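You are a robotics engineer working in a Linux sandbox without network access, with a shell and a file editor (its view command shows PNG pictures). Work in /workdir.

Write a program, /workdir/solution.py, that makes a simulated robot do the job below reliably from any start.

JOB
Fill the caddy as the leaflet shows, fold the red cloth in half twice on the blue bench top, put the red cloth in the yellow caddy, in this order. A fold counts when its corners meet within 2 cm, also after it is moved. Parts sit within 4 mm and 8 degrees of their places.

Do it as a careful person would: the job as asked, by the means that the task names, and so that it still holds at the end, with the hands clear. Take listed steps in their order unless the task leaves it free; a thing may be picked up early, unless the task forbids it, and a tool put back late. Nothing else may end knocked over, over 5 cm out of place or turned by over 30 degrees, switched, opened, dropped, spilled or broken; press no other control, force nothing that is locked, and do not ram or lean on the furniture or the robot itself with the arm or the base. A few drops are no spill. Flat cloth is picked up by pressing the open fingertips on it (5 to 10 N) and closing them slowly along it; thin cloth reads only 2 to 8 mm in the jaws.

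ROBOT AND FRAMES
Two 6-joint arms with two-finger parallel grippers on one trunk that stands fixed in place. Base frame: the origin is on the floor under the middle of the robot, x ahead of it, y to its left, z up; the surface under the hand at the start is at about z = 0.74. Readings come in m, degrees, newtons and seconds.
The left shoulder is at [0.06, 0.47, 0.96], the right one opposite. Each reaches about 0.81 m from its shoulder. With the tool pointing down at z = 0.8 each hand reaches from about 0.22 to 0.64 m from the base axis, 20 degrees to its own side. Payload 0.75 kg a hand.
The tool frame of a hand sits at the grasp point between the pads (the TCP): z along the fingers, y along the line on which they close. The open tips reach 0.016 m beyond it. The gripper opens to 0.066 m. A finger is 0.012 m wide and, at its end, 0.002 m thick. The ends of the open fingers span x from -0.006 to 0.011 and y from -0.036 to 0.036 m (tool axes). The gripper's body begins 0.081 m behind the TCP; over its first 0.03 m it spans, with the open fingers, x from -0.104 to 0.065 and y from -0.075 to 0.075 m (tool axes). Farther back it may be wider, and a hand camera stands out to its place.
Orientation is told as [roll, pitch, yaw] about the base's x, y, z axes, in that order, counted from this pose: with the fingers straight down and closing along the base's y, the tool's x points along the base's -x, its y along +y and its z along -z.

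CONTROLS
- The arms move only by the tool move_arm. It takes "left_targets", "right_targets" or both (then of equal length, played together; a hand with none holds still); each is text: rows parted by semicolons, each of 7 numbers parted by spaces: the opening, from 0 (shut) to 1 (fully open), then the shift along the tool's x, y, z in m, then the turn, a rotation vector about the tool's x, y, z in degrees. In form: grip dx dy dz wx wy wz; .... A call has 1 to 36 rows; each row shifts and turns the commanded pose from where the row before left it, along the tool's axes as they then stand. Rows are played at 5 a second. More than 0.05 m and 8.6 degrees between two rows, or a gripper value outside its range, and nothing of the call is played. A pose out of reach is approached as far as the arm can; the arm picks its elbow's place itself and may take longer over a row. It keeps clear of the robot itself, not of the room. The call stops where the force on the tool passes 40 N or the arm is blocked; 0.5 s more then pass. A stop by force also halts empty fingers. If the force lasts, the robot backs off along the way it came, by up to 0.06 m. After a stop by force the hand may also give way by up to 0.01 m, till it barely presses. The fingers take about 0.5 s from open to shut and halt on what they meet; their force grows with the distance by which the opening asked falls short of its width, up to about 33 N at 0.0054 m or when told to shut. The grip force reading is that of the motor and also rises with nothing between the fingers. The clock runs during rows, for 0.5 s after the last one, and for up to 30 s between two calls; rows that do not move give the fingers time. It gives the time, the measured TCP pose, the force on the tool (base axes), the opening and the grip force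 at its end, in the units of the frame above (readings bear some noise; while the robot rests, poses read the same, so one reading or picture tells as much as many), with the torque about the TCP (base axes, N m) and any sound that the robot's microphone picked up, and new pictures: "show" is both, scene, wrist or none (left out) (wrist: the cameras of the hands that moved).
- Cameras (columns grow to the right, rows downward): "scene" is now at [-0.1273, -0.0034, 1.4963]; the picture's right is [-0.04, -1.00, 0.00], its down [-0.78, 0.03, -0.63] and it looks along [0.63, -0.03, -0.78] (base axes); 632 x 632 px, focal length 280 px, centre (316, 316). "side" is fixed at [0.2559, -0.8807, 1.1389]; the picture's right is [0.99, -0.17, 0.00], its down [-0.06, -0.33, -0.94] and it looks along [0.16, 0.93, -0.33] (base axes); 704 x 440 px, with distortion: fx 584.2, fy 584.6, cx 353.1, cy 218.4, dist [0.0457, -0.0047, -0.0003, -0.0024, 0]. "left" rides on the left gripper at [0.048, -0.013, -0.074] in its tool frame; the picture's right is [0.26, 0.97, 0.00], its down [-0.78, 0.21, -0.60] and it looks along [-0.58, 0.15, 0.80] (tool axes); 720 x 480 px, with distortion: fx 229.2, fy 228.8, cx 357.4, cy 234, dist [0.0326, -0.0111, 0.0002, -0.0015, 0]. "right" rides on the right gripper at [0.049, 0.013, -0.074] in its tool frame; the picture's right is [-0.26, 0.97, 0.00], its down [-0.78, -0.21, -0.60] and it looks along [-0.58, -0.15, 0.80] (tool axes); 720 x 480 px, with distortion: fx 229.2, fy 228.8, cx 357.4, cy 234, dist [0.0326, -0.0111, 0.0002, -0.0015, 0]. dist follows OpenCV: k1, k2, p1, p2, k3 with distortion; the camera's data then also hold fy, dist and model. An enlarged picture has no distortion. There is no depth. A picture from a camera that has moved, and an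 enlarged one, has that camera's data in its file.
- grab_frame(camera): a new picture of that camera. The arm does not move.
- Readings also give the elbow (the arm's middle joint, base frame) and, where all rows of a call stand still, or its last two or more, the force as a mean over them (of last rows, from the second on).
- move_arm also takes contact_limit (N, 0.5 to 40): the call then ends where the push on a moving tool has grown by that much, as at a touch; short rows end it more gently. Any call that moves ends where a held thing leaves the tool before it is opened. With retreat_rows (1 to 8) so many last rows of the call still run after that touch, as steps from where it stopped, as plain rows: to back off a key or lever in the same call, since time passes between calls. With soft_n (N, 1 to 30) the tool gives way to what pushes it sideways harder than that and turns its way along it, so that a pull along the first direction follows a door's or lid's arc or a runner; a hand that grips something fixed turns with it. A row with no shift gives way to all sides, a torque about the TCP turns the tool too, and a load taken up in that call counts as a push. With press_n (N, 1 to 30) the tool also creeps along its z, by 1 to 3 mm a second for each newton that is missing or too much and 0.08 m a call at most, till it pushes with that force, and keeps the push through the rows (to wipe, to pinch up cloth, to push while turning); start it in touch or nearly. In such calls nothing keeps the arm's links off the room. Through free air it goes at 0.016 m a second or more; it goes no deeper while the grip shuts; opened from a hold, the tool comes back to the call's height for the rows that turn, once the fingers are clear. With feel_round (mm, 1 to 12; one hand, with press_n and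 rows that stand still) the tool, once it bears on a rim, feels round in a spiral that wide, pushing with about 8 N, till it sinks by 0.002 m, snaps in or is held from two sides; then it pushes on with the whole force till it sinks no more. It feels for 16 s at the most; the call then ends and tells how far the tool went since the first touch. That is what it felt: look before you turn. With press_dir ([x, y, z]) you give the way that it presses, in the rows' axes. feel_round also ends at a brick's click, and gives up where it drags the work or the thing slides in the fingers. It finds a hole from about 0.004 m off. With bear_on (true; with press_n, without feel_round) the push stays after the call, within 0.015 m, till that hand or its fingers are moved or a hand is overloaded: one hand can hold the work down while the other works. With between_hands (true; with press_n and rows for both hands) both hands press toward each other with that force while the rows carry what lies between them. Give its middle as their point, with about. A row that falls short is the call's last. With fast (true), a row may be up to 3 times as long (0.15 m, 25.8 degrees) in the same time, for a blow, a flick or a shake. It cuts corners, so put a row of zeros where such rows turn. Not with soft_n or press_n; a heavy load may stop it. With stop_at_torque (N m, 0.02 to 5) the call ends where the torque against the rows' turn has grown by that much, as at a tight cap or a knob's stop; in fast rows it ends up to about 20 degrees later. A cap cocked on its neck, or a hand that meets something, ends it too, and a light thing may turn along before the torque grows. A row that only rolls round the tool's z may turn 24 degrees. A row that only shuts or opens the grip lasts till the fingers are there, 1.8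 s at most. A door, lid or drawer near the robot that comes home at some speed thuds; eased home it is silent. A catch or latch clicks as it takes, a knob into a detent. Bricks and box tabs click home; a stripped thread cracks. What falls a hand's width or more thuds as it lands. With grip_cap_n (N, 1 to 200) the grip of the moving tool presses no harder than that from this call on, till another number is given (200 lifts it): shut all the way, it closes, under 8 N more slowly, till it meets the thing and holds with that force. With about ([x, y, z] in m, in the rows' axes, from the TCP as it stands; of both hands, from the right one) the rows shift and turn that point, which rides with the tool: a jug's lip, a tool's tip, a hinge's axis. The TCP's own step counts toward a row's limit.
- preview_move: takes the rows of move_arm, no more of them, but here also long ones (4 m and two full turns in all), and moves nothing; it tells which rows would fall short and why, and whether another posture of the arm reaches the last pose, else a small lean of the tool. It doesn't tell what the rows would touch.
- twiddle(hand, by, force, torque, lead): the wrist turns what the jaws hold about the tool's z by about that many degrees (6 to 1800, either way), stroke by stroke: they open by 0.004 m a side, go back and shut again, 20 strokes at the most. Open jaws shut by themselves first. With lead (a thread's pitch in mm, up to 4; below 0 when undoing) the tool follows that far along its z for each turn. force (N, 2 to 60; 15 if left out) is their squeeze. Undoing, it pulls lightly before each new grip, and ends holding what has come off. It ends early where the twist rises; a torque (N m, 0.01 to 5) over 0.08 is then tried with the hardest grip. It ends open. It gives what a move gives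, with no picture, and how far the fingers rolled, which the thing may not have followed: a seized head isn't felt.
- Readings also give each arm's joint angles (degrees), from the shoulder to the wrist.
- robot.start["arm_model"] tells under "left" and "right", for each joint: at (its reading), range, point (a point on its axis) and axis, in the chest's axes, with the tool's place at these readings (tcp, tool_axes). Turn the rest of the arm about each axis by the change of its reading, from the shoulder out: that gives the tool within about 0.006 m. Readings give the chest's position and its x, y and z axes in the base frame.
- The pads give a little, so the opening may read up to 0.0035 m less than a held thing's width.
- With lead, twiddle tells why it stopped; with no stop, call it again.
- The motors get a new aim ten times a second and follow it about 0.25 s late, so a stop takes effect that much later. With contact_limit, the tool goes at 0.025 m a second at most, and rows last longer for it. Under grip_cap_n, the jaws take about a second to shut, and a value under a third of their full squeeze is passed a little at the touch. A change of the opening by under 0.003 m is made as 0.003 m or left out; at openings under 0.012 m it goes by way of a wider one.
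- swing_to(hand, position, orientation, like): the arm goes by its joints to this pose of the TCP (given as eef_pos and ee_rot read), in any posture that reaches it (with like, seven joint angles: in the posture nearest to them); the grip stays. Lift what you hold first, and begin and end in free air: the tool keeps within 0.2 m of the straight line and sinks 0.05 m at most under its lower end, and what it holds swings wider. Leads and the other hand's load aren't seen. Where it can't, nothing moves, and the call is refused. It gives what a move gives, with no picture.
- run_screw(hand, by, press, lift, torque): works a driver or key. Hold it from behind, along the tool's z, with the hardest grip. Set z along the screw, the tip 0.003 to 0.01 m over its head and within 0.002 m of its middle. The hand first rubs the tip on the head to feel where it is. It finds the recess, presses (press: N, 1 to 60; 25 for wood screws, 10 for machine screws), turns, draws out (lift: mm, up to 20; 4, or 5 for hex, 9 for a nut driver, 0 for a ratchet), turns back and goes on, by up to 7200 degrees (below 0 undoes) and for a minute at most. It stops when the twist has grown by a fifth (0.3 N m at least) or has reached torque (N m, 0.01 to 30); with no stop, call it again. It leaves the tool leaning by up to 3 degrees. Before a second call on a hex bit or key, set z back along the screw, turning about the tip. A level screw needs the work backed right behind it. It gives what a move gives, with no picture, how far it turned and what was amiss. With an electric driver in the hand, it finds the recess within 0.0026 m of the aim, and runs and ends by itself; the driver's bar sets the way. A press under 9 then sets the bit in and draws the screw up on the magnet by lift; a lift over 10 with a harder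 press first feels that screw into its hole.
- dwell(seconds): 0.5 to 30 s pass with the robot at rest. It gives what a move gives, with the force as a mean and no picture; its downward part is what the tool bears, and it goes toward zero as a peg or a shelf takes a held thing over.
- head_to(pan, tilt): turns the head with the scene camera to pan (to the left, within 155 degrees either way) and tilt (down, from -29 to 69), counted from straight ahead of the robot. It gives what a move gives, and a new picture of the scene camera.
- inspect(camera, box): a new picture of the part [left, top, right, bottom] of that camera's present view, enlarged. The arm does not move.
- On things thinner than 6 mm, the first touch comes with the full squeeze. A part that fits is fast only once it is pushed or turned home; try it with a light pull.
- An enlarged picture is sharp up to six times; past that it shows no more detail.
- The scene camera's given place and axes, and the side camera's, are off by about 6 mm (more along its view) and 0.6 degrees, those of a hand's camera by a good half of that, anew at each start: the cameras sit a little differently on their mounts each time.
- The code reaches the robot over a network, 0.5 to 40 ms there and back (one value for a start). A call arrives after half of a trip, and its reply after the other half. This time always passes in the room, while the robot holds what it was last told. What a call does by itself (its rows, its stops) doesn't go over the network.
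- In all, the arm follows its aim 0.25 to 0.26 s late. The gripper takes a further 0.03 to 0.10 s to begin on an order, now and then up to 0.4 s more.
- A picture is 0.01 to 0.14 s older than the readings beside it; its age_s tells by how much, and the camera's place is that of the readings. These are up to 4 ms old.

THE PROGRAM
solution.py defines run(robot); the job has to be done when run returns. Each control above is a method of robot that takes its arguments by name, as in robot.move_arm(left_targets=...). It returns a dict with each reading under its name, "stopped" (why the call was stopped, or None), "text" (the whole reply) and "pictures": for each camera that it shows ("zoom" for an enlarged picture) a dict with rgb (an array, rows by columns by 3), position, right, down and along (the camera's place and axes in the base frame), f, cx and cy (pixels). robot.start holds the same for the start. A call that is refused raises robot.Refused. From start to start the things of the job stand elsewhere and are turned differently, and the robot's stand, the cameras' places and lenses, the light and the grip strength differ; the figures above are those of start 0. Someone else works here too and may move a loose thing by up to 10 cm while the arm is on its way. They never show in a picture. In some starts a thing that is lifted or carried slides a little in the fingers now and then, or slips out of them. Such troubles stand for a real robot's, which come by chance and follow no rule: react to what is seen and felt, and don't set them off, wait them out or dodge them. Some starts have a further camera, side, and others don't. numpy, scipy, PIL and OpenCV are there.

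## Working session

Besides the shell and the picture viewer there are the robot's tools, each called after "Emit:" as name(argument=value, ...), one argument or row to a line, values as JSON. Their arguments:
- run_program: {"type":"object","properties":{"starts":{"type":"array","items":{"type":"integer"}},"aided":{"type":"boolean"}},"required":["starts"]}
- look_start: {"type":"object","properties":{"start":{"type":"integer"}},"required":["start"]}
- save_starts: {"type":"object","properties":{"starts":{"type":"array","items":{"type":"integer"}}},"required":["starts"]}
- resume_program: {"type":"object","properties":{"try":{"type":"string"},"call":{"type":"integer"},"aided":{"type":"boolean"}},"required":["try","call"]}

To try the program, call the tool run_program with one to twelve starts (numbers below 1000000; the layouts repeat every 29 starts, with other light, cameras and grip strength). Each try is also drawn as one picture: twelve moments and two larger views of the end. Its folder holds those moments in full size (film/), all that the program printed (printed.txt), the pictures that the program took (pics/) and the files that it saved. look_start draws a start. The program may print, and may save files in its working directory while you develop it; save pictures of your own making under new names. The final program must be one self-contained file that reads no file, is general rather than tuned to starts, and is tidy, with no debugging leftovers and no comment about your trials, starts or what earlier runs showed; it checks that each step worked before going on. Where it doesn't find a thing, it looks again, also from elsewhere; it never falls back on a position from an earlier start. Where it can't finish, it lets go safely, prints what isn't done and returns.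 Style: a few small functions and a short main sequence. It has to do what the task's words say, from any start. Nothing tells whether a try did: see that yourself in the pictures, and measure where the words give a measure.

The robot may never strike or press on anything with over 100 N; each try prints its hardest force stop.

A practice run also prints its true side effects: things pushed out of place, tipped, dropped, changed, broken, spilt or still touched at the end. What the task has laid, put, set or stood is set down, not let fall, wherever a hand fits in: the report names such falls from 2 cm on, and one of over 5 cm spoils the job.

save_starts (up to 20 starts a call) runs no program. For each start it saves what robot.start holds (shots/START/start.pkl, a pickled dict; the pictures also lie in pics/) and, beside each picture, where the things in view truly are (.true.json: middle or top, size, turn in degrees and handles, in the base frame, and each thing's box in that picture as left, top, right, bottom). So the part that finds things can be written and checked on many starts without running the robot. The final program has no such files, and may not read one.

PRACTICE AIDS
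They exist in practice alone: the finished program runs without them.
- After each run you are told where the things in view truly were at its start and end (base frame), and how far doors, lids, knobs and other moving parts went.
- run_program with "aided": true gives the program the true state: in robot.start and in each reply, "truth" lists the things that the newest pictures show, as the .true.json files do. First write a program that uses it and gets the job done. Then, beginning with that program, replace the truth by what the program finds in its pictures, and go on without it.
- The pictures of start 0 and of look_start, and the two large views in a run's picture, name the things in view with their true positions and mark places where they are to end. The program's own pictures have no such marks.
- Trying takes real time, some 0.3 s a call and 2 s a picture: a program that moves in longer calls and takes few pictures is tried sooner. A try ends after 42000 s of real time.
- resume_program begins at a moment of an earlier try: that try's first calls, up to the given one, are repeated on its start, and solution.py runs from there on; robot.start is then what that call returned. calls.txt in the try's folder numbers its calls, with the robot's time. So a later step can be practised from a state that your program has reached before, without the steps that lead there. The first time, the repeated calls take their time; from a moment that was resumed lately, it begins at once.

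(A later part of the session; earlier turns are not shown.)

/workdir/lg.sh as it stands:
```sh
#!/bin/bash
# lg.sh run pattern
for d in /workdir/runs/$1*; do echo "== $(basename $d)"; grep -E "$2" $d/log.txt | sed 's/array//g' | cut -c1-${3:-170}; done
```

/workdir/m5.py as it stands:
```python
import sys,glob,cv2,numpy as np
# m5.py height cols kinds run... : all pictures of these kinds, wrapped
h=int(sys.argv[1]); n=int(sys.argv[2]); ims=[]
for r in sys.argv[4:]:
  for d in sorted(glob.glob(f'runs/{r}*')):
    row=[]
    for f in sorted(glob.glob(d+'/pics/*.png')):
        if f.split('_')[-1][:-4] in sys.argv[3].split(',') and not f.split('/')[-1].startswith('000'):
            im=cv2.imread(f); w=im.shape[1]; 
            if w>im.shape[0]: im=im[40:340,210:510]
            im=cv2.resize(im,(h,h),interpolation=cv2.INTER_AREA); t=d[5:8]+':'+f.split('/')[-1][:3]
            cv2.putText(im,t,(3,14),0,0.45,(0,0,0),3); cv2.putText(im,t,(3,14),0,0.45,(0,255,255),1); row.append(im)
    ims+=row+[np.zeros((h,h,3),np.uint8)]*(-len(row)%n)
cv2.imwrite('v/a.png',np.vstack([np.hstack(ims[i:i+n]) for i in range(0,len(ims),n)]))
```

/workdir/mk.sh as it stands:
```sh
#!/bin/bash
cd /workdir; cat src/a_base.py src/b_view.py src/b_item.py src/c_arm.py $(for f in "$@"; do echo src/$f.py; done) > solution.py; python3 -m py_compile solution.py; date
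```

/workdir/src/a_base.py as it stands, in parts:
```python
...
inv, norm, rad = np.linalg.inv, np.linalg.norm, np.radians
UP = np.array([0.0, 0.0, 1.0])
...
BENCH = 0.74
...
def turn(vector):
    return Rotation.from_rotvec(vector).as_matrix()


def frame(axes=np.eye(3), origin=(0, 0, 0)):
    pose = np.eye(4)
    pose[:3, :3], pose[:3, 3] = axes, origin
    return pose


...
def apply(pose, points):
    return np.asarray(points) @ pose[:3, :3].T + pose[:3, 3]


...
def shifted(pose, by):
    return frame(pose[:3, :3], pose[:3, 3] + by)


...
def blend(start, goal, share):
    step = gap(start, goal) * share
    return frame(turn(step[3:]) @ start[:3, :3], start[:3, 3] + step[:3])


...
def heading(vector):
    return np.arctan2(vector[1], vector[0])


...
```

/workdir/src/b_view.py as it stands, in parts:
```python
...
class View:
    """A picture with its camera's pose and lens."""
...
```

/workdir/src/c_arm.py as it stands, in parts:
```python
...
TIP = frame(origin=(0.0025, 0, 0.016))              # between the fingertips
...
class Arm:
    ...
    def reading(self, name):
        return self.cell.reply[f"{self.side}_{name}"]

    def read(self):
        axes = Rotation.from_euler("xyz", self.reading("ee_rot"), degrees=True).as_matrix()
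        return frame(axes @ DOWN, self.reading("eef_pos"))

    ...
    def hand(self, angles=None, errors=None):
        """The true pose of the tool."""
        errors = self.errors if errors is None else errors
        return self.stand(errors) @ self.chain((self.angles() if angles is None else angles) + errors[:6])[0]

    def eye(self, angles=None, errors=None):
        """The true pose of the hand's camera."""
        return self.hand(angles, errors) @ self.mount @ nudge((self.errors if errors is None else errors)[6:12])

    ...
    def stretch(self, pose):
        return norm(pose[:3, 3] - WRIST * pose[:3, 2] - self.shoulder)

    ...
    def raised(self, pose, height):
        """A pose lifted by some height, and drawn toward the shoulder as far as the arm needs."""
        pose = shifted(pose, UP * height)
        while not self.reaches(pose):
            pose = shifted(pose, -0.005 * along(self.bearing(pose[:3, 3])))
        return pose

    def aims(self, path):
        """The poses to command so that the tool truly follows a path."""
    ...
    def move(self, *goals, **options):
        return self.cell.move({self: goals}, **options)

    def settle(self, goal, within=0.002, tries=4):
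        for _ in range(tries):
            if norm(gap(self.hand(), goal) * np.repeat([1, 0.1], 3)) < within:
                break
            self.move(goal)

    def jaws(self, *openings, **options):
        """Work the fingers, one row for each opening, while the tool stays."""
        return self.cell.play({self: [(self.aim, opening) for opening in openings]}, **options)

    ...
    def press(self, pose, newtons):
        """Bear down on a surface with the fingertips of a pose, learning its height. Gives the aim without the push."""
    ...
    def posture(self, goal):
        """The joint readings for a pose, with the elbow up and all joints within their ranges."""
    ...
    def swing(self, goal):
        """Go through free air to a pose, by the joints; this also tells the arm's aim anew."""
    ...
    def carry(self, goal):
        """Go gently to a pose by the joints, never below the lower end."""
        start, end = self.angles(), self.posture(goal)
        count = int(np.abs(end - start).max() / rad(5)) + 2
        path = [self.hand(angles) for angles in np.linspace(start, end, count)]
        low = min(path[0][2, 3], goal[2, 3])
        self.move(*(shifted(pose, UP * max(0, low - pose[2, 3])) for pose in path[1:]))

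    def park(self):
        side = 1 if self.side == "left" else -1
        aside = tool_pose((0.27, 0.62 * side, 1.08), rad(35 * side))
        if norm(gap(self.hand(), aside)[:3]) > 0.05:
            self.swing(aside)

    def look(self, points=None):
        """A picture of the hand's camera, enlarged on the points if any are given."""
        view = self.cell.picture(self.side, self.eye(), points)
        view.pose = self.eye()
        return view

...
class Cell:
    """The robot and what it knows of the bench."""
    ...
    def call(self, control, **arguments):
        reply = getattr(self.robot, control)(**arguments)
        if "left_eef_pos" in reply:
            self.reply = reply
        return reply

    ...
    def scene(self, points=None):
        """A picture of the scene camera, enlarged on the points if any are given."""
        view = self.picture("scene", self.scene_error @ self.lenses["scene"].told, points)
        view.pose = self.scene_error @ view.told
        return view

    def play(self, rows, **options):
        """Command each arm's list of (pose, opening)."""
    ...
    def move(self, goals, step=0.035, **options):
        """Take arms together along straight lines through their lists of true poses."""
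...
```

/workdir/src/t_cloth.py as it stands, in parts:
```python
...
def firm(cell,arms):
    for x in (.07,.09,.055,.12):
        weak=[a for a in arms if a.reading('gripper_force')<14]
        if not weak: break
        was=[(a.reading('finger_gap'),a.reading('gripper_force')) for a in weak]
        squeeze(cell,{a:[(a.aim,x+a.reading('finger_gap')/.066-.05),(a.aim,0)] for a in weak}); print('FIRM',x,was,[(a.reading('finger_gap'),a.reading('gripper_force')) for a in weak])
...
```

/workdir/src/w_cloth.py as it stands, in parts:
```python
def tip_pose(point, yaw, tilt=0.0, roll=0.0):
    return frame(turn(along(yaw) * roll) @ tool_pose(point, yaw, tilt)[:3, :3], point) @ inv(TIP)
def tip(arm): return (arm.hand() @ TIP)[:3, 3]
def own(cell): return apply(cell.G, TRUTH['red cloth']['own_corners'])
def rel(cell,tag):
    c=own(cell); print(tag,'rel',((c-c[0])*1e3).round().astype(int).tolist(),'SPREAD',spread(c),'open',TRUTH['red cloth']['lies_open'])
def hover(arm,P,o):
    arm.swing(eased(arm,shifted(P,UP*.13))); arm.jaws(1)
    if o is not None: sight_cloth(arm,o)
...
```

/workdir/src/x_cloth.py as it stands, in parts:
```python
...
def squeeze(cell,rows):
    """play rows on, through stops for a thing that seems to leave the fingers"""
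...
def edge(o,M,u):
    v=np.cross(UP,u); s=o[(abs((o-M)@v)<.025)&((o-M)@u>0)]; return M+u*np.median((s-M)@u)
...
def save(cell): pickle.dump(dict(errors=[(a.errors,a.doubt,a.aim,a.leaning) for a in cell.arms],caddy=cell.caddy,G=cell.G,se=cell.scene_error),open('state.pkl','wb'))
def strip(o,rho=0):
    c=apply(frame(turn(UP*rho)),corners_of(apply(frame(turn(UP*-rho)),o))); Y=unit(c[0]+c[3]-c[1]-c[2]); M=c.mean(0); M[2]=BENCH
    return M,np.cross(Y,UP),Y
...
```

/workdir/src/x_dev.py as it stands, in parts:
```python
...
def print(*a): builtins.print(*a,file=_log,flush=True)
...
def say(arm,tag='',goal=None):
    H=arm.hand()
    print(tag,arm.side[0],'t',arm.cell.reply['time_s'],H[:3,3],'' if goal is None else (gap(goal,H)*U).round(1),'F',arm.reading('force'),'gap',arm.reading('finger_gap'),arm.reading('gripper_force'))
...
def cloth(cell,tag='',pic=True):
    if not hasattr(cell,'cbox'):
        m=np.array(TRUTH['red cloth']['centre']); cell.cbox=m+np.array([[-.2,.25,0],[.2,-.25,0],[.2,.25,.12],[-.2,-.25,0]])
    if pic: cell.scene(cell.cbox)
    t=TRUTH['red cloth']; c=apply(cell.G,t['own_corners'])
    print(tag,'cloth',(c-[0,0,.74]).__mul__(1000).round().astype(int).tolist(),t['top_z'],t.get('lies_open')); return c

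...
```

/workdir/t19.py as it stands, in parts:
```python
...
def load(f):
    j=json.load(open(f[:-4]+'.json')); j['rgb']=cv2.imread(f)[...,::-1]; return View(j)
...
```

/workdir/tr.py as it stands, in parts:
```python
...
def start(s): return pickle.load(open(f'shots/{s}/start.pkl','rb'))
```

View /workdir/v/a.png

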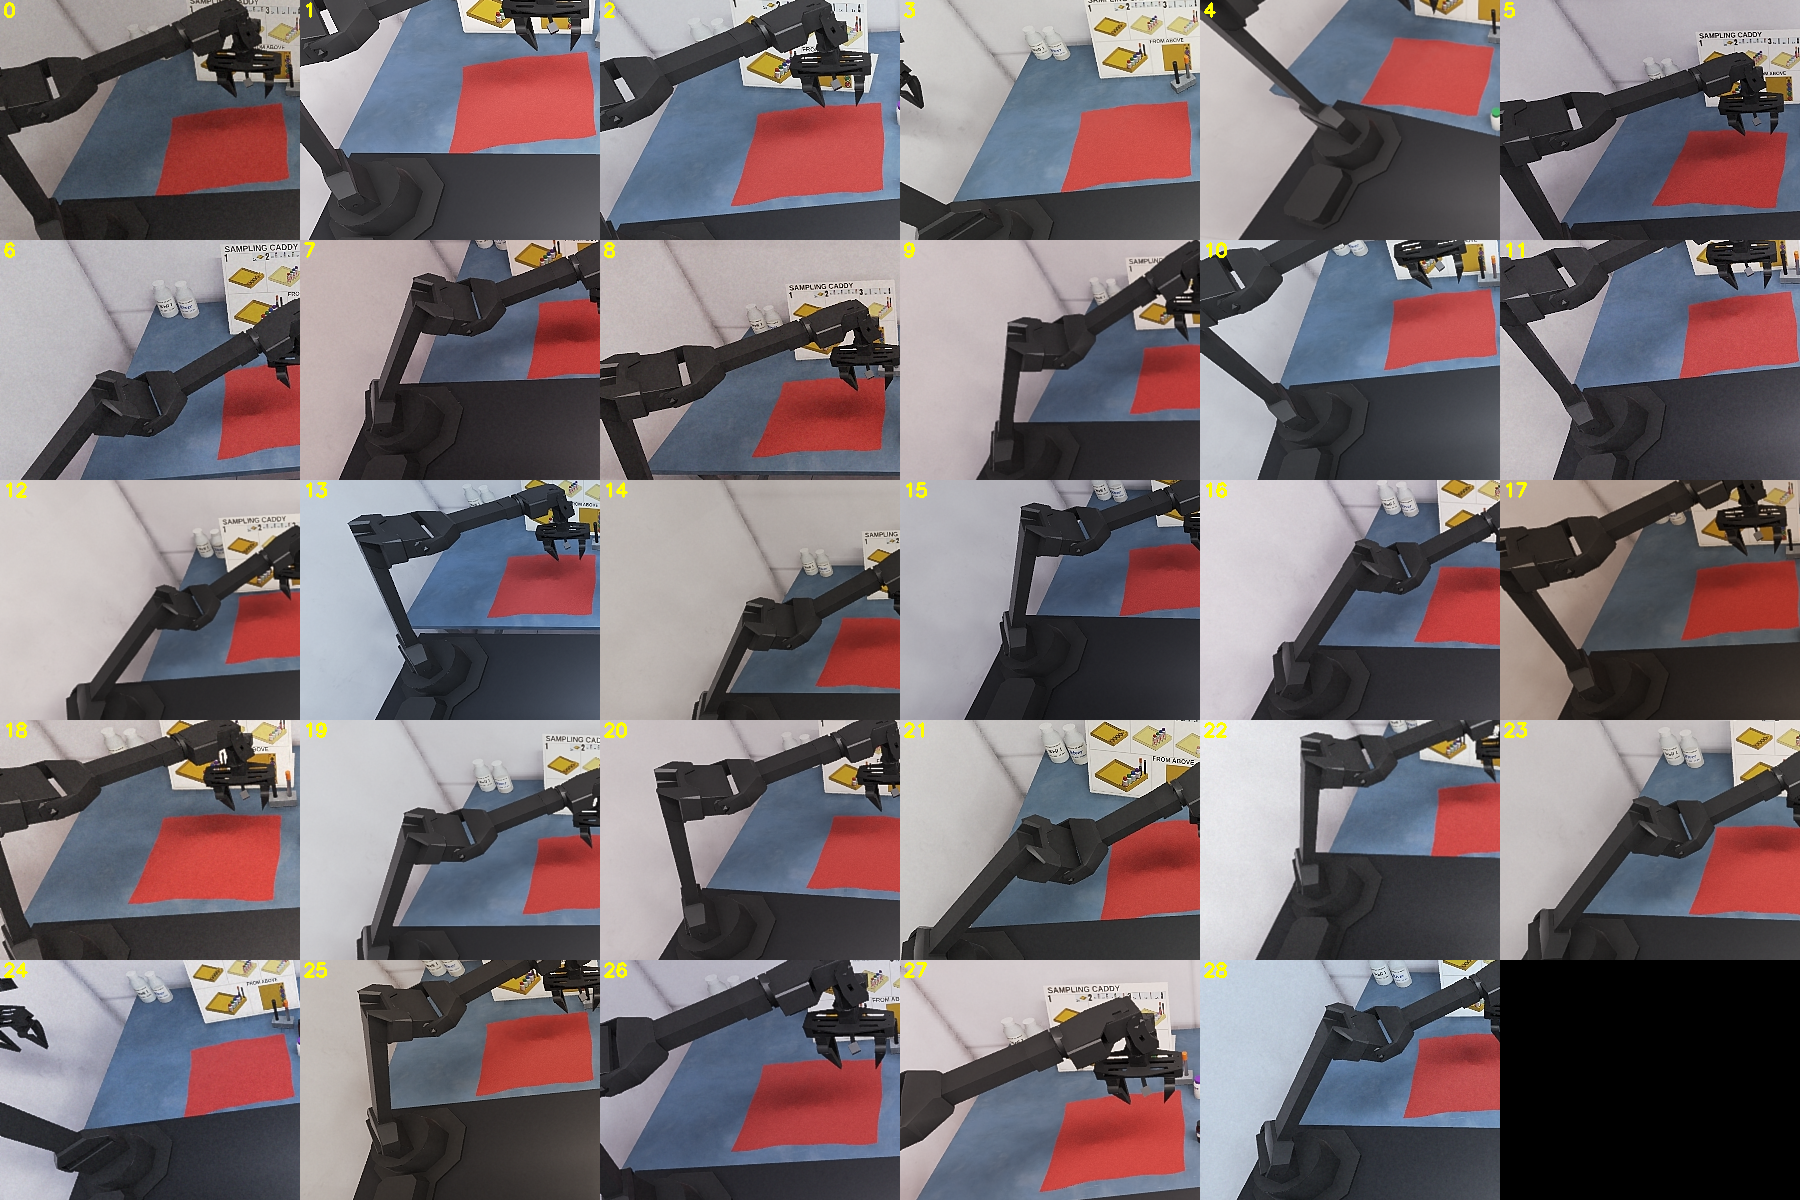

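```bash
cd /workdir; cat > k1.py <<'E'
import pickle,types,os
os.chdir('/tmp')
exec(''.join(open(f'/workdir/src/{n}.py').read() for n in 'a_base b_view b_item c_arm x_cloth w_cloth'.split()))
np.set_printoptions(precision=3,suppress=True,linewidth=170)
cell=Cell(types.SimpleNamespace(start=pickle.load(open('/workdir/shots/23/start.pkl','rb'))))
L,R=cell.arms
def post(a,P):
    try: return np.degrees(a.posture(P)).round().astype(int).tolist(),round(a.stretch(P),2)
    except Trouble as t: return str(t)[:22],round(a.stretch(P),2)
E
cat > k2.py <<'E'
exec(open('/workdir/k1.py').read())
print(np.degrees(L.limits).round().tolist()); print(np.degrees(R.limits).round().tolist())
for ye in (.52,.62,.72,.77,.92):
  for x in (.33,.42):
    print(ye,x,[post(L,tip_pose((x,ye,.74),0,0,-rad(r))) for r in (35,50,65)])
for spin in (0,180):
  for x,z in ((.33,1.0),(.42,1.0),(.5,1.0)):
    print(spin,x,z,[post(L,tip_pose((x,0,z),-np.pi/2,rad(t))@frame(turn(UP*rad(spin)))) for t in (45,60,75)])
    print('    R',[post(R,tip_pose((x,0,z),np.pi/2,rad(t))@frame(turn(UP*rad(spin)))) for t in (45,60,75)])
E
python3 k2.py
```

```text
[[-175.0, 175.0], [-104.0, 70.0], [2.0, 178.0], [-175.0, 175.0], [-105.0, 126.0], [-175.0, 175.0]]
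[[-175.0, 175.0], [-104.0, 70.0], [2.0, 178.0], [-175.0, 175.0], [-105.0, 126.0], [-175.0, 175.0]]
0.52 0.33 [([-32, 30, 126, 38, 52, -64], np.float64(0.33)), ([-38, 39, 119, 41, 65, -71], np.float64(0.36)), ([-42, 49, 111, 43, 79, -75], np.float64(0.39))]
0.52 0.42 [([-26, 37, 107, 37, 58, -52], np.float64(0.4)), ([-31, 45, 101, 44, 71, -60], np.float64(0.43)), ([-34, 55, 93, 49, 85, -64], np.float64(0.46))]
0.62 0.33 [([-45, 36, 111, 27, 62, -64], np.float64(0.39)), ([-49, 45, 102, 31, 77, -69], np.float64(0.42)), ([-52, 55, 93, 34, 91, -71], np.float64(0.46))]
0.62 0.42 [([-37, 44, 93, 29, 69, -54], np.float64(0.46)), ([-41, 52, 84, 36, 83, -58], np.float64(0.49)), ([-44, 62, 74, 41, 97, -60], np.float64(0.52))]
0.72 0.33 [([-54, 45, 91, 20, 75, -65], np.float64(0.46)), ([-57, 55, 79, 25, 91, -67], np.float64(0.5)), ([-59, 66, 66, 30, 107, -66], np.float64(0.54))]
0.72 0.42 [([-46, 53, 72, 24, 82, -55], np.float64(0.52)), ([-49, 64, 57, 31, 99, -56], np.float64(0.56)), ('the left arm has no po', np.float64(0.59))]
0.77 0.33 [([-57, 51, 78, 18, 82, -65], np.float64(0.51)), ([-60, 62, 63, 23, 100, -65], np.float64(0.55)), ('the left arm has no po', np.float64(0.58))]
0.77 0.42 [([-49, 61, 56, 22, 91, -55], np.float64(0.56)), ('the left arm has no po', np.float64(0.6)), ("the left hand can't re", np.float64(0.63))]
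0.92 0.33 [("the left hand can't re", np.float64(0.64)), ("the left hand can't re", np.float64(0.68)), ("the left hand can't re", np.float64(0.71))]
0.92 0.42 [("the left hand can't re", np.float64(0.68)), ("the left hand can't re", np.float64(0.72)), ("the left hand can't re", np.float64(0.75))]
0 0.33 1.0 [([50, 14, 92, 41, 44, -62], np.float64(0.46)), ([46, 12, 103, 73, 38, -95], np.float64(0.42)), ([44, 15, 111, 105, 46, -126], np.float64(0.39))]
    R [([50, 14, 92, 41, 44, -62], np.float64(0.46)), ([46, 12, 103, 73, 38, -95], np.float64(0.42)), ([44, 15, 111, 105, 46, -126], np.float64(0.39))]
0 0.42 1.0 [([42, 26, 73, 40, 55, -65], np.float64(0.52)), ([38, 24, 86, 67, 48, -90], np.float64(0.48)), ([36, 26, 93, 94, 51, -116], np.float64(0.46))]
    R [([42, 26, 73, 40, 55, -65], np.float64(0.52)), ([38, 24, 86, 67, 48, -90], np.float64(0.48)), ([36, 26, 94, 94, 51, -116], np.float64(0.46))]
0 0.5 1.0 [([36, 42, 46, 38, 67, -62], np.float64(0.58)), ([33, 37, 63, 61, 57, -82], np.float64(0.54)), ([31, 38, 72, 85, 56, -104], np.float64(0.52))]
    R [([36, 42, 47, 38, 67, -62], np.float64(0.58)), ([33, 37, 63, 61, 57, -82], np.float64(0.54)), ([31, 38, 72, 85, 56, -104], np.float64(0.52))]
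180 0.33 1.0 [([50, 14, 92, 41, 44, 117], np.float64(0.46)), ([46, 12, 103, 74, 38, 85], np.float64(0.42)), ([44, 15, 111, 105, 46, 54], np.float64(0.39))]
    R [([50, 14, 92, 41, 44, 117], np.float64(0.46)), ([46, 12, 103, 74, 38, 85], np.float64(0.42)), ([44, 15, 111, 105, 46, 54], np.float64(0.39))]
180 0.42 1.0 [([42, 26, 73, 41, 55, 115], np.float64(0.52)), ([38, 24, 86, 67, 48, 90], np.float64(0.48)), ([36, 26, 94, 94, 52, 64], np.float64(0.46))]
    R [([42, 26, 73, 41, 55, 115], np.float64(0.52)), ([38, 24, 86, 67, 48, 90], np.float64(0.48)), ([36, 26, 94, 94, 52, 64], np.float64(0.46))]
180 0.5 1.0 [([36, 42, 47, 39, 67, 118], np.float64(0.58)), ([33, 37, 63, 61, 57, 98], np.float64(0.54)), ([31, 38, 72, 85, 56, 76], np.float64(0.52))]
    R [([36, 42, 47, 39, 67, 118], np.float64(0.58)), ([33, 37, 63, 61, 57, 98], np.float64(0.54)), ([31, 38, 72, 85, 56, 76], np.float64(0.52))]
```

```bash
cd /workdir; cat > src/q_cloth.py <<'E'
EX,EY=np.eye(3)[:2]
def to_edge(cell,o,brink,over=.035,inset=.055,x=.39,n=4):
    L=cell.left; M,X,Y=strip(o); E=edge(o,M,Y); E[2]=BENCH
    P=tip_pose(E-Y*inset+UP*.005,heading(Y)); hover(L,P,o)
    L.press(P,n); Q=tip_pose((x,brink+over-inset,BENCH+.005),np.pi/2)
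    L.move(Q,step=.015); say(L,'end',Q); cloth(cell,'end')
    cell.play({L:[(shifted(L.aim,UP*.02),1),(shifted(L.aim,UP*.04),1)]}); L.move(L.raised(Q,.1)); L.look()
def face_grip(cell,x,brink,roll=55,out=.007):
    L=cell.left; across=np.array([0,-np.cos(rad(roll)),np.sin(rad(roll))])
    def pose(y,z,w): return tip_pose(np.array([x,brink+y,BENCH+z])+across*w/2,0,0,-rad(roll))
    L.move(pose(.06,.05,.066)); L.move(pose(.06,-.03,.066),step=.02); L.look(); L.move(pose(out,-.03,.066),step=.015); L.settle(pose(out,-.03,.066)); say(L,'under',pose(out,-.03,.066)); L.look()
    ws=np.linspace(.066,.016,9)[1:]; zs=np.linspace(-.03,.002,9)[1:]
    squeeze(cell,{L:list(zip(L.aims([pose(out,z,w) for z,w in zip(zs,ws)]),ws/.066))}); L.look()
    squeeze(cell,{L:[(L.aim,0),(L.aim,0)]}); firm(cell,[L]); say(L,'shut'); L.look(); cloth(cell,'shut')
    print('corners in tool',(apply(inv(L.hand()@TIP),own(cell))*1e3).round().tolist())
def raise_it(cell,at=(.4,0,1.1),lean=55):
    L=cell.left; p=tip(L)
    L.move(tip_pose(p+[0,-.005,.04],0,0,-rad(40)),tip_pose(p+[.01,-.03,.1],rad(10),0,-rad(25)),tip_pose(p+[.03,-.07,.18],rad(25),-rad(15),-rad(10)),tip_pose(p+[.04,-.1,.27],rad(40),-rad(25)),step=.02)
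    cloth(cell,'hang'); print('corners in tool',(apply(inv(L.hand()@TIP),own(cell))*1e3).round().tolist())
    cell.cbox=np.array(at)+np.array([[0,.2,.08],[0,-.2,-.26],[.05,0,.1]])
    P=tip_pose(at,np.pi/2,-rad(lean)); L.carry(P); L.settle(P); cloth(cell,'shown'); print('corners in tool',(apply(inv(L.hand()@TIP),own(cell))*1e3).round().tolist())
def hand_over(cell,a=.04,b=.02,ra=.022,rb=.042,lean=60):
    L,R=cell.arms; T=L.hand()@TIP
    g=apply(T,[a-ra,0,rb-b]); P=tip_pose(g,np.pi/2,rad(lean))
    R.swing(P@frame(origin=(0,0,-.1))); R.jaws(1); R.look(); R.move(P@frame(origin=(0,0,-.04))); R.look(); R.move(P,step=.015); R.settle(P); say(R,'there',P); R.look(); cloth(cell,'there')
    squeeze(cell,{R:[(R.aim,x) for x in (.8,.6,.4,.2,0,0)]}); firm(cell,[R]); say(R,'shut',P); R.look(); cloth(cell,'both')
    squeeze(cell,{L:[(L.aim,x) for x in (.2,.4,.6)]}); L.move(L.hand()@frame(origin=(0,0,-.05)),step=.015); L.move(L.hand()@frame(origin=(0,0,-.07))); L.park(); cloth(cell,'handed'); rel(cell,'handed')
    print('corners in tool',(apply(inv(R.hand()@TIP),own(cell))*1e3).round().tolist())
def edge_test(cell,o,a=.04):
    brink=apply(cell.G,[.4,.005+.615,.74])[1]; L=cell.left
    cell.lenses['scene']=View(cell.call('head_to',pan=30,tilt=50)['pictures']['scene']); cell.cbox=np.array([[.25,.72,.7],[.55,.35,.74],[.45,.6,1.0],[.25,.35,.74]])
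    to_edge(cell,o,brink); cloth(cell,'slid'); rel(cell,'slid')
    face_grip(cell,own(cell)[:,0].mean()+a,brink); raise_it(cell); hand_over(cell); save(cell)
E
./mk.sh x_dev x_cloth w_cloth v_cloth u_cloth t_cloth s_cloth q_cloth r2
rm -f q/*; cat > queue.txt <<'E'
[('042_start23',dict(state='040_start23',f='edge_test')),
]
E
```

```text
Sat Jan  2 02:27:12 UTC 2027
```

Emit:
resume_program(
  try="042_start23",
  call=88,
  aided=true,
)

```text
start 23: the program ran to its end; ended at 135 s after 16 calls; force stops 0; side effects: none; picture: runs/061_start23/film.png
truly, at the start (base frame, m): red capped bottle middle [0.268, -0.536, 0.782], turned 158.0 degrees; green capped bottle middle [0.476, -0.12, 0.782], turned 154.0 degrees; blue capped bottle middle [0.276, -0.342, 0.782], turned -62.0 degrees; purple capped bottle middle [0.237, -0.421, 0.782], turned -87.0 degrees; small spirit bottle middle [0.385, -0.136, 0.785], turned 146.0 degrees; thermometer case middle [0.615, -0.082, 0.807], turned -71.0 degrees; black labelling marker middle [0.599, -0.037, 0.807], turned -71.0 degrees; red cloth middle [0.385, 0.134, 0.741], its own corners [[0.227, 0.329, 0.741], [0.236, -0.053, 0.742], [0.534, -0.055, 0.741], [0.526, 0.327, 0.741]], 100% lying open; blue bench top top [0.56, 0.005, 0.74], turned -90.0 degrees; yellow caddy top [0.453, -0.36, 0.745], turned 12.0 degrees; pen stand middle [0.607, -0.06, 0.755], turned -71.0 degrees; yellow caddy middle [0.48, -0.354, 0.757], turned 12.0 degrees; leaflet middle [0.773, 0.085, 0.873], turned -90.0 degrees
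truly, at the end (base frame, m): red capped bottle middle [0.268, -0.536, 0.782], turned 158.0 degrees; green capped bottle middle [0.476, -0.12, 0.782], turned 154.0 degrees; blue capped bottle middle [0.276, -0.342, 0.782], turned -62.0 degrees; purple capped bottle middle [0.237, -0.421, 0.782], turned -87.0 degrees; small spirit bottle middle [0.385, -0.136, 0.785], turned 146.0 degrees; thermometer case middle [0.615, -0.082, 0.807], turned -71.0 degrees; black labelling marker middle [0.599, -0.037, 0.807], turned -71.0 degrees; red cloth middle [0.361, 0.558, 0.744], its own corners [[0.289, 0.656, 0.742], [0.285, 0.646, 0.743], [0.29, 0.643, 0.746], [0.297, 0.645, 0.74]], 27% lying open; blue bench top top [0.56, 0.005, 0.74], turned -90.0 degrees; yellow caddy top [0.453, -0.36, 0.745], turned 12.0 degrees
```

```bash
cd /workdir; ./lg.sh 061 '.' 200; python3 m5.py 290 6 zoom,right,left 061
```

```text
== 061_start23
JOB 0 042_start23 {'state': '040_start23', 'f': 'edge_test'}
 cloth [[302, 433, 3], [298, 423, 3], [303, 419, 6], [310, 422, 1]] 0.761 0.28
sight left 50 113 [ 1.4 -0.3 -0.2 -0.  -0.1 -0. ]
end l t 129.2 [0.387 0.612 0.761] [-3.4 -2.4 -0.2 -0.5  0.7 -0.3] F [-8.7, -5.8, 4.8] gap 0.0655 0.1
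end cloth [[307, 671, 2], [303, 661, 3], [308, 657, 6], [315, 660, 1]] 0.762 0.27
slid cloth [[303, 669, 2], [299, 659, 3], [304, 656, 6], [311, 658, 0]] 0.761 0.27
slid rel [[0, 0, 0], [-4, -10, 1], [1, -13, 4], [8, -11, -2]] SPREAD 14 open 0.27
STOP 134.8 stopped in row 15 (left hand): the arm was blocked (forearm on something outside); the commanded pose is now the measured one
TEXT 134.8 the left forearm leant on something, up to 54 N | hardest press of base, trunk or arm so far: 41 N
',pose(out,-.03,.066)); L.look()
    ~~~~~~^^^^^^^^^^^^^^^^^^^^
  File "solution.py", line 538, in move
    return self.cell.move({self: goals}, **options)
           ~~~~~~~~~~~~~~^^^^^^^^^^^^^^^^^^^^^^^^^^
  File "solution.py", line 703, in move
    return self.play({arm: [(aim, arm.grip) for aim in arm.aims(path)] for arm, path in paths.items()}, **options)
           ~~~~~~~~~^^^^^^^^^^^^^^^^^^^^^^^^^^^^^^^^^^^^^^^^^^^^^^^^^^^^^^^^^^^^^^^^^^^^^^^^^^^^^^^^^^^^^^^^^^^^^^
  File "solution.py", line 692, in play
    raise Trouble(reply["stopped"])
<run_path>.Trouble: stopped in row 15 (left hand): the arm was blocked (forearm on something outside); the commanded pose is now the measured one
```

View /workdir/v/a.png

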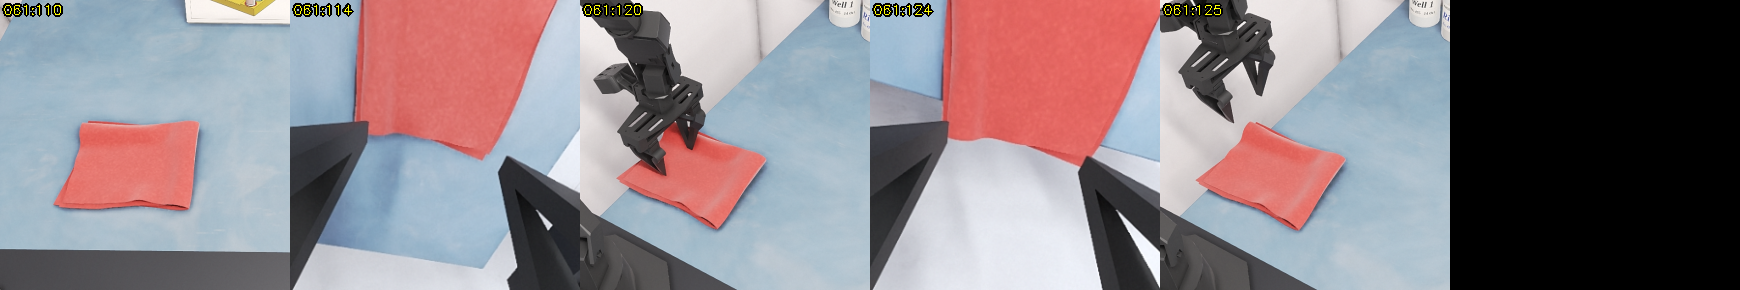

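```bash
cd /workdir; ls runs/061_start23/ runs/061_start23/film runs/061_start23/pics | tr '\n' ' '; tail -3 runs/061_start23/calls.txt | cut -c1-300; python3 - <<'E'
import cv2,glob,numpy as np
f=sorted(glob.glob('runs/061_start23/film/*'))
a=[cv2.imread(x) for x in f[-2:]]+[cv2.imread(x) for x in sorted(glob.glob('runs/061_start23/pics/*scene.png'))[-1:]]
cv2.imwrite('v/a.png',np.hstack([cv2.resize(i,(int(i.shape[1]*560/i.shape[0]),560)) for i in a]))
E
```

```text
runs/061_start23/: calls.txt film film.png log.txt pics printed.txt solution.py  runs/061_start23/film: 00_113s.png 01_113s.png 02_115s.png 03_115s.png 04_117s.png 05_117s.png 06_124s.png 07_124s.png 08_131s.png 09_131s.png 10_135s.png 11_135s.png  runs/061_start23/pics: 109_scene.json 109_scene.png 110_zoom.json 110_zoom.png 111_scene.json 111_scene.png 114_left.json 114_left.png 120_zoom.json 120_zoom.png 124_left.json 124_left.png 125_zoom.json 125_zoom.png 102 131.3 s grab_frame
103 131.4 s inspect
104 134.8 s move_arm
```

View /workdir/v/a.png

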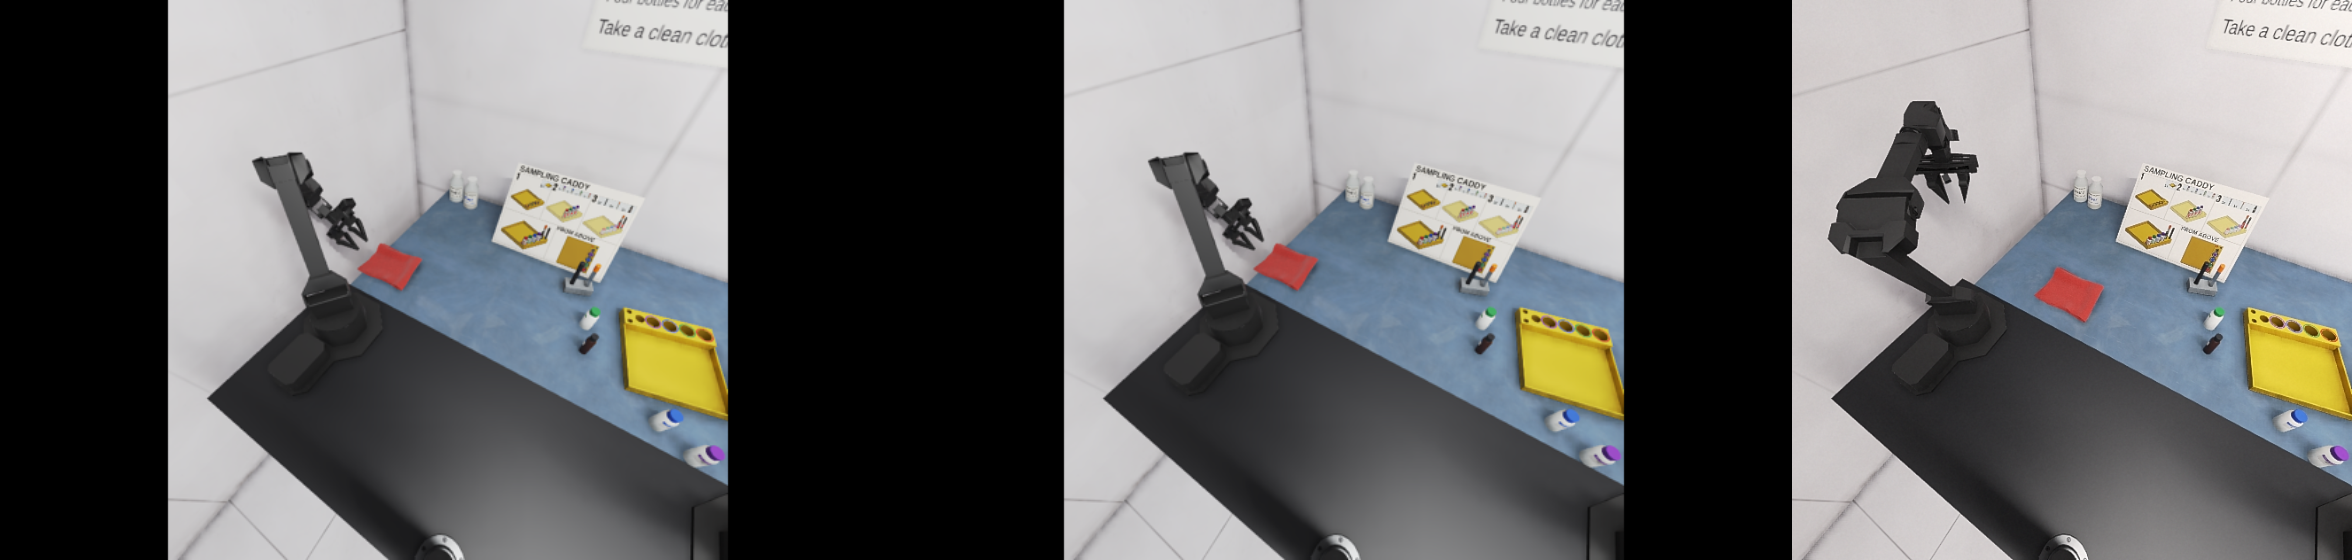

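```bash
cd /workdir; cat > src/q_cloth.py <<'E'
EX,EY=np.eye(3)[:2]
def intool(cell,arm,tag=''): print(tag,'corners in tool',(apply(inv(arm.hand()@TIP),own(cell))*1e3).round().astype(int).tolist(),arm.reading('finger_gap'),arm.reading('gripper_force'))
def to_edge(cell,o,brink,over=.04,x=.36,n=4):
    L=cell.left; M,X,Y=strip(o); E=edge(o,M,-X); E[2]=BENCH; inset=.065
    P=tip_pose(E+X*inset+UP*.005,heading(X)); hover(L,P,o)
    L.press(P,n); Q=tip_pose((x,brink+over-inset,BENCH+.005),-np.pi/2)
    L.move(shifted(Q,-EY*.08),Q,step=.015); say(L,'end',Q); cloth(cell,'end')
    cell.play({L:[(shifted(L.aim,UP*.02),1),(shifted(L.aim,UP*.04),1)]}); L.move(L.raised(Q,.1))
def face_grip(cell,x,brink,roll=45,psi=45,out=.016):
    L=cell.left; across=tip_pose((0,0,0),rad(psi),0,-rad(roll))[:3,1]*-1
    def pose(y,z,w): return tip_pose(np.array([x,brink+y,BENCH+z])+across*w/2,rad(psi),0,-rad(roll))
    L.carry(pose(.055,.06,.066)); L.move(pose(.055,-.028,.066),step=.02); L.look(); L.move(pose(out,-.028,.066),step=.015); L.settle(pose(out,-.028,.066)); say(L,'under',pose(out,-.028,.066)); L.look()
    ws=np.linspace(.066,.016,9)[1:]; zs=np.linspace(-.028,.002,9)[1:]
    squeeze(cell,{L:list(zip(L.aims([pose(out,z,w) for z,w in zip(zs,ws)]),ws/.066))}); L.look()
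    squeeze(cell,{L:[(L.aim,0),(L.aim,0)]}); firm(cell,[L]); say(L,'shut'); L.look(); cloth(cell,'shut'); intool(cell,L)
def raise_it(cell,at=(.4,0,1.1),lean=60):
    L=cell.left; p=tip(L); T=L.hand()@TIP
    H=tip_pose(p+[0,-.09,.25],0,rad(lean))@TIP
    L.move(*[frame(blend(T,H,w)[:3,:3],p+[0,-y,z])@inv(TIP) for y,z,w in ((0,.04,.1),(.02,.1,.4),(.05,.17,.8),(.09,.25,1))],step=.02)
    cloth(cell,'hang'); intool(cell,L)
    cell.cbox=np.array(at)+np.array([[0,.2,.08],[0,-.2,-.26],[.05,0,.1]])
    P=tip_pose(at,-np.pi/2,rad(lean)); L.carry(P); L.settle(P); cloth(cell,'shown'); intool(cell,L)
def hand_over(cell,lean=35,depth=.03):
    L,R=cell.arms; T=L.hand()@TIP; C=own(cell).mean(0); C[0]=T[0,3]
    P=tip_pose(C,np.pi/2,rad(lean))@frame(origin=(0,0,depth)); print('tips apart',((P@TIP)[:3,3]-T[:3,3])*1e3)
    R.swing(P@frame(origin=(0,0,-.1))); R.jaws(1); R.look(); R.move(P@frame(origin=(0,0,-.04))); R.look(); R.move(P,step=.015); R.settle(P); say(R,'there',P); R.look(); cloth(cell,'there')
    squeeze(cell,{R:[(R.aim,x) for x in (.8,.6,.4,.2,0,0)]}); firm(cell,[R]); say(R,'shut',P); R.look(); cloth(cell,'both')
    squeeze(cell,{L:[(L.aim,x) for x in (.2,.4,.6)]}); L.move(L.hand()@frame(origin=(0,0,-.05)),step=.015); L.move(L.hand()@frame(origin=(0,0,-.07))); L.park(); cloth(cell,'handed'); rel(cell,'handed')
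    intool(cell,R)
def edge_test(cell,o,a=.055):
    brink=apply(cell.G,[.4,.005+.615,.74])[1]; L=cell.left
    cell.lenses['scene']=View(cell.call('head_to',pan=30,tilt=50)['pictures']['scene']); cell.cbox=np.array([[.25,.72,.7],[.55,.35,.74],[.45,.6,1.0],[.25,.35,.74]])
    to_edge(cell,o,brink); cloth(cell,'slid'); rel(cell,'slid')
    face_grip(cell,own(cell)[:,0].mean()-a,brink); raise_it(cell); hand_over(cell); save(cell)
E
./mk.sh x_dev x_cloth w_cloth v_cloth u_cloth t_cloth s_cloth q_cloth r2
rm -f q/*; cat > queue.txt <<'E'
[('042_start23',dict(state='040_start23',f='edge_test')),
]
E
```

```text
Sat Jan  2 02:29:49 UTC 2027
```

Emit:
resume_program(
  try="042_start23",
  call=88,
  aided=true,
)

```text
start 23: the program ran to its end; ended at 181 s after 48 calls; force stops 0; side effects: tap cloth is still touched; picture: runs/062_start23/film.png
truly, at the start (base frame, m): red capped bottle middle [0.268, -0.536, 0.782], turned 158.0 degrees; green capped bottle middle [0.476, -0.12, 0.782], turned 154.0 degrees; blue capped bottle middle [0.276, -0.342, 0.782], turned -62.0 degrees; purple capped bottle middle [0.237, -0.421, 0.782], turned -87.0 degrees; small spirit bottle middle [0.385, -0.136, 0.785], turned 146.0 degrees; thermometer case middle [0.615, -0.082, 0.807], turned -71.0 degrees; black labelling marker middle [0.599, -0.037, 0.807], turned -71.0 degrees; red cloth middle [0.385, 0.134, 0.741], its own corners [[0.227, 0.329, 0.741], [0.236, -0.053, 0.742], [0.534, -0.055, 0.741], [0.526, 0.327, 0.741]], 100% lying open; blue bench top top [0.56, 0.005, 0.74], turned -90.0 degrees; yellow caddy top [0.453, -0.36, 0.745], turned 12.0 degrees; pen stand middle [0.607, -0.06, 0.755], turned -71.0 degrees; yellow caddy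 middle [0.48, -0.354, 0.757], turned 12.0 degrees; leaflet middle [0.773, 0.085, 0.873], turned -90.0 degrees
truly, at the end (base frame, m): red capped bottle middle [0.268, -0.536, 0.782], turned 158.0 degrees; green capped bottle middle [0.476, -0.12, 0.782], turned 154.0 degrees; blue capped bottle middle [0.276, -0.342, 0.782], turned -62.0 degrees; purple capped bottle middle [0.237, -0.421, 0.782], turned -87.0 degrees; small spirit bottle middle [0.385, -0.136, 0.785], turned 146.0 degrees; thermometer case middle [0.615, -0.082, 0.807], turned -71.0 degrees; black labelling marker middle [0.599, -0.037, 0.807], turned -71.0 degrees; red cloth middle [0.399, -0.016, 1.045], its own corners [[0.395, -0.063, 1.154], [0.394, -0.05, 1.156], [0.391, -0.044, 1.151], [0.397, -0.061, 1.138]], 10% lying open; blue bench top top [0.56, 0.005, 0.74], turned -90.0 degrees; yellow caddy top [0.453, -0.36, 0.745], turned 12.0 degrees; pen stand middle [0.607, -0.06, 0.755], turned -71.0 degrees
```

```bash
cd /workdir; ./lg.sh 062 '.' 200; python3 m5.py 290 6 zoom,right,left 062
```

```text
== 062_start23
JOB 0 042_start23 {'state': '040_start23', 'f': 'edge_test'}
 cloth [[302, 433, 3], [298, 423, 3], [303, 419, 6], [310, 422, 1]] 0.761 0.28
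sight left 68 113 [ 0.6  0.8 -0.1  0.  -0.  -0. ]
end l t 129.0 [0.358 0.604 0.76 ] [-2.4 -1.  -0.7 -0.3  0.5 -0.2] F [-8.7, -5.6, 4.8] gap 0.0655 0.0
end cloth [[440, 674, -4], [430, 676, -5], [427, 672, 5], [430, 665, -5]] 0.762 0.27
slid cloth [[438, 672, -10], [427, 673, -11], [424, 672, -1], [427, 664, -8]] 0.762 0.27
slid rel [[0, 0, 0], [-11, 1, -1], [-14, 0, 9], [-11, -8, 2]] SPREAD 17 open 0.27
under l t 141.1 [0.384 0.641 0.747] [ 0.2 -0.7  0.1  0.   0.1 -0.2] F [-0.9, -3.4, -7.3] gap 0.0655 0.1
shut l t 144.5 [0.371 0.653 0.763]  F [3.7, 3.9, -3.9] gap 0.0043 22.8
shut cloth [[428, 683, -2], [420, 684, 8], [418, 679, 12], [418, 674, 0]] 0.781 0.25
 corners in tool [[-64, 4, 15], [-59, 2, 3], [-54, -3, 2], [-51, 4, 13]] 0.0043 22.8
hang cloth [[423, 566, 315], [411, 556, 316], [409, 546, 310], [417, 574, 298]] 1.056 0.09
 corners in tool [[-66, 12, 14], [-61, 2, 3], [-54, -8, 4], [-48, 20, 17]] 0.0039 23.4
shown cloth [[420, -49, 407], [407, -37, 409], [383, -28, 403], [429, -42, 389]] 1.149 0.1
 corners in tool [[-65, 19, 18], [-61, 6, 6], [-51, -18, 1], [-46, 28, 20]] 0.0039 23.0
tips apart [  0.    -20.651  18.316]
there r t 161.6 [ 0.401 -0.028  1.134] [-0.5  0.6  1.6  0.1 -0.3  0.3] F [-12.5, -10.7, -9.7] gap 0.0655 0.1
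there cloth [[420, -49, 412], [407, -37, 414], [382, -28, 407], [429, -42, 394]] 1.154 0.1
FIRM 0.07 [(0.0046, 6.8)] [(0.0041, 23.3)]
shut r t 174.8 [ 0.402 -0.028  1.132] [ 0.5  0.7 -0.   0.1 -0.3  0.3] F [-4.6, -4.2, -0.7] gap 0.0041 23.3
both cloth [[405, -51, 415], [405, -38, 416], [401, -32, 411], [407, -49, 399]] 1.156 0.09
handed cloth [[406, -51, 414], [405, -38, 416], [402, -32, 411], [408, -49, 398]] 1.156 0.1
handed rel [[0, 0, 0], [-1, 13, 2], [-4, 19, -3], [2, 2, -16]] SPREAD 22 open 0.1
 corners in tool [[3, -3, -47], [-9, -3, -41], [-11, 0, -34], [11, -5, -33]] 0.0041 22.3
```

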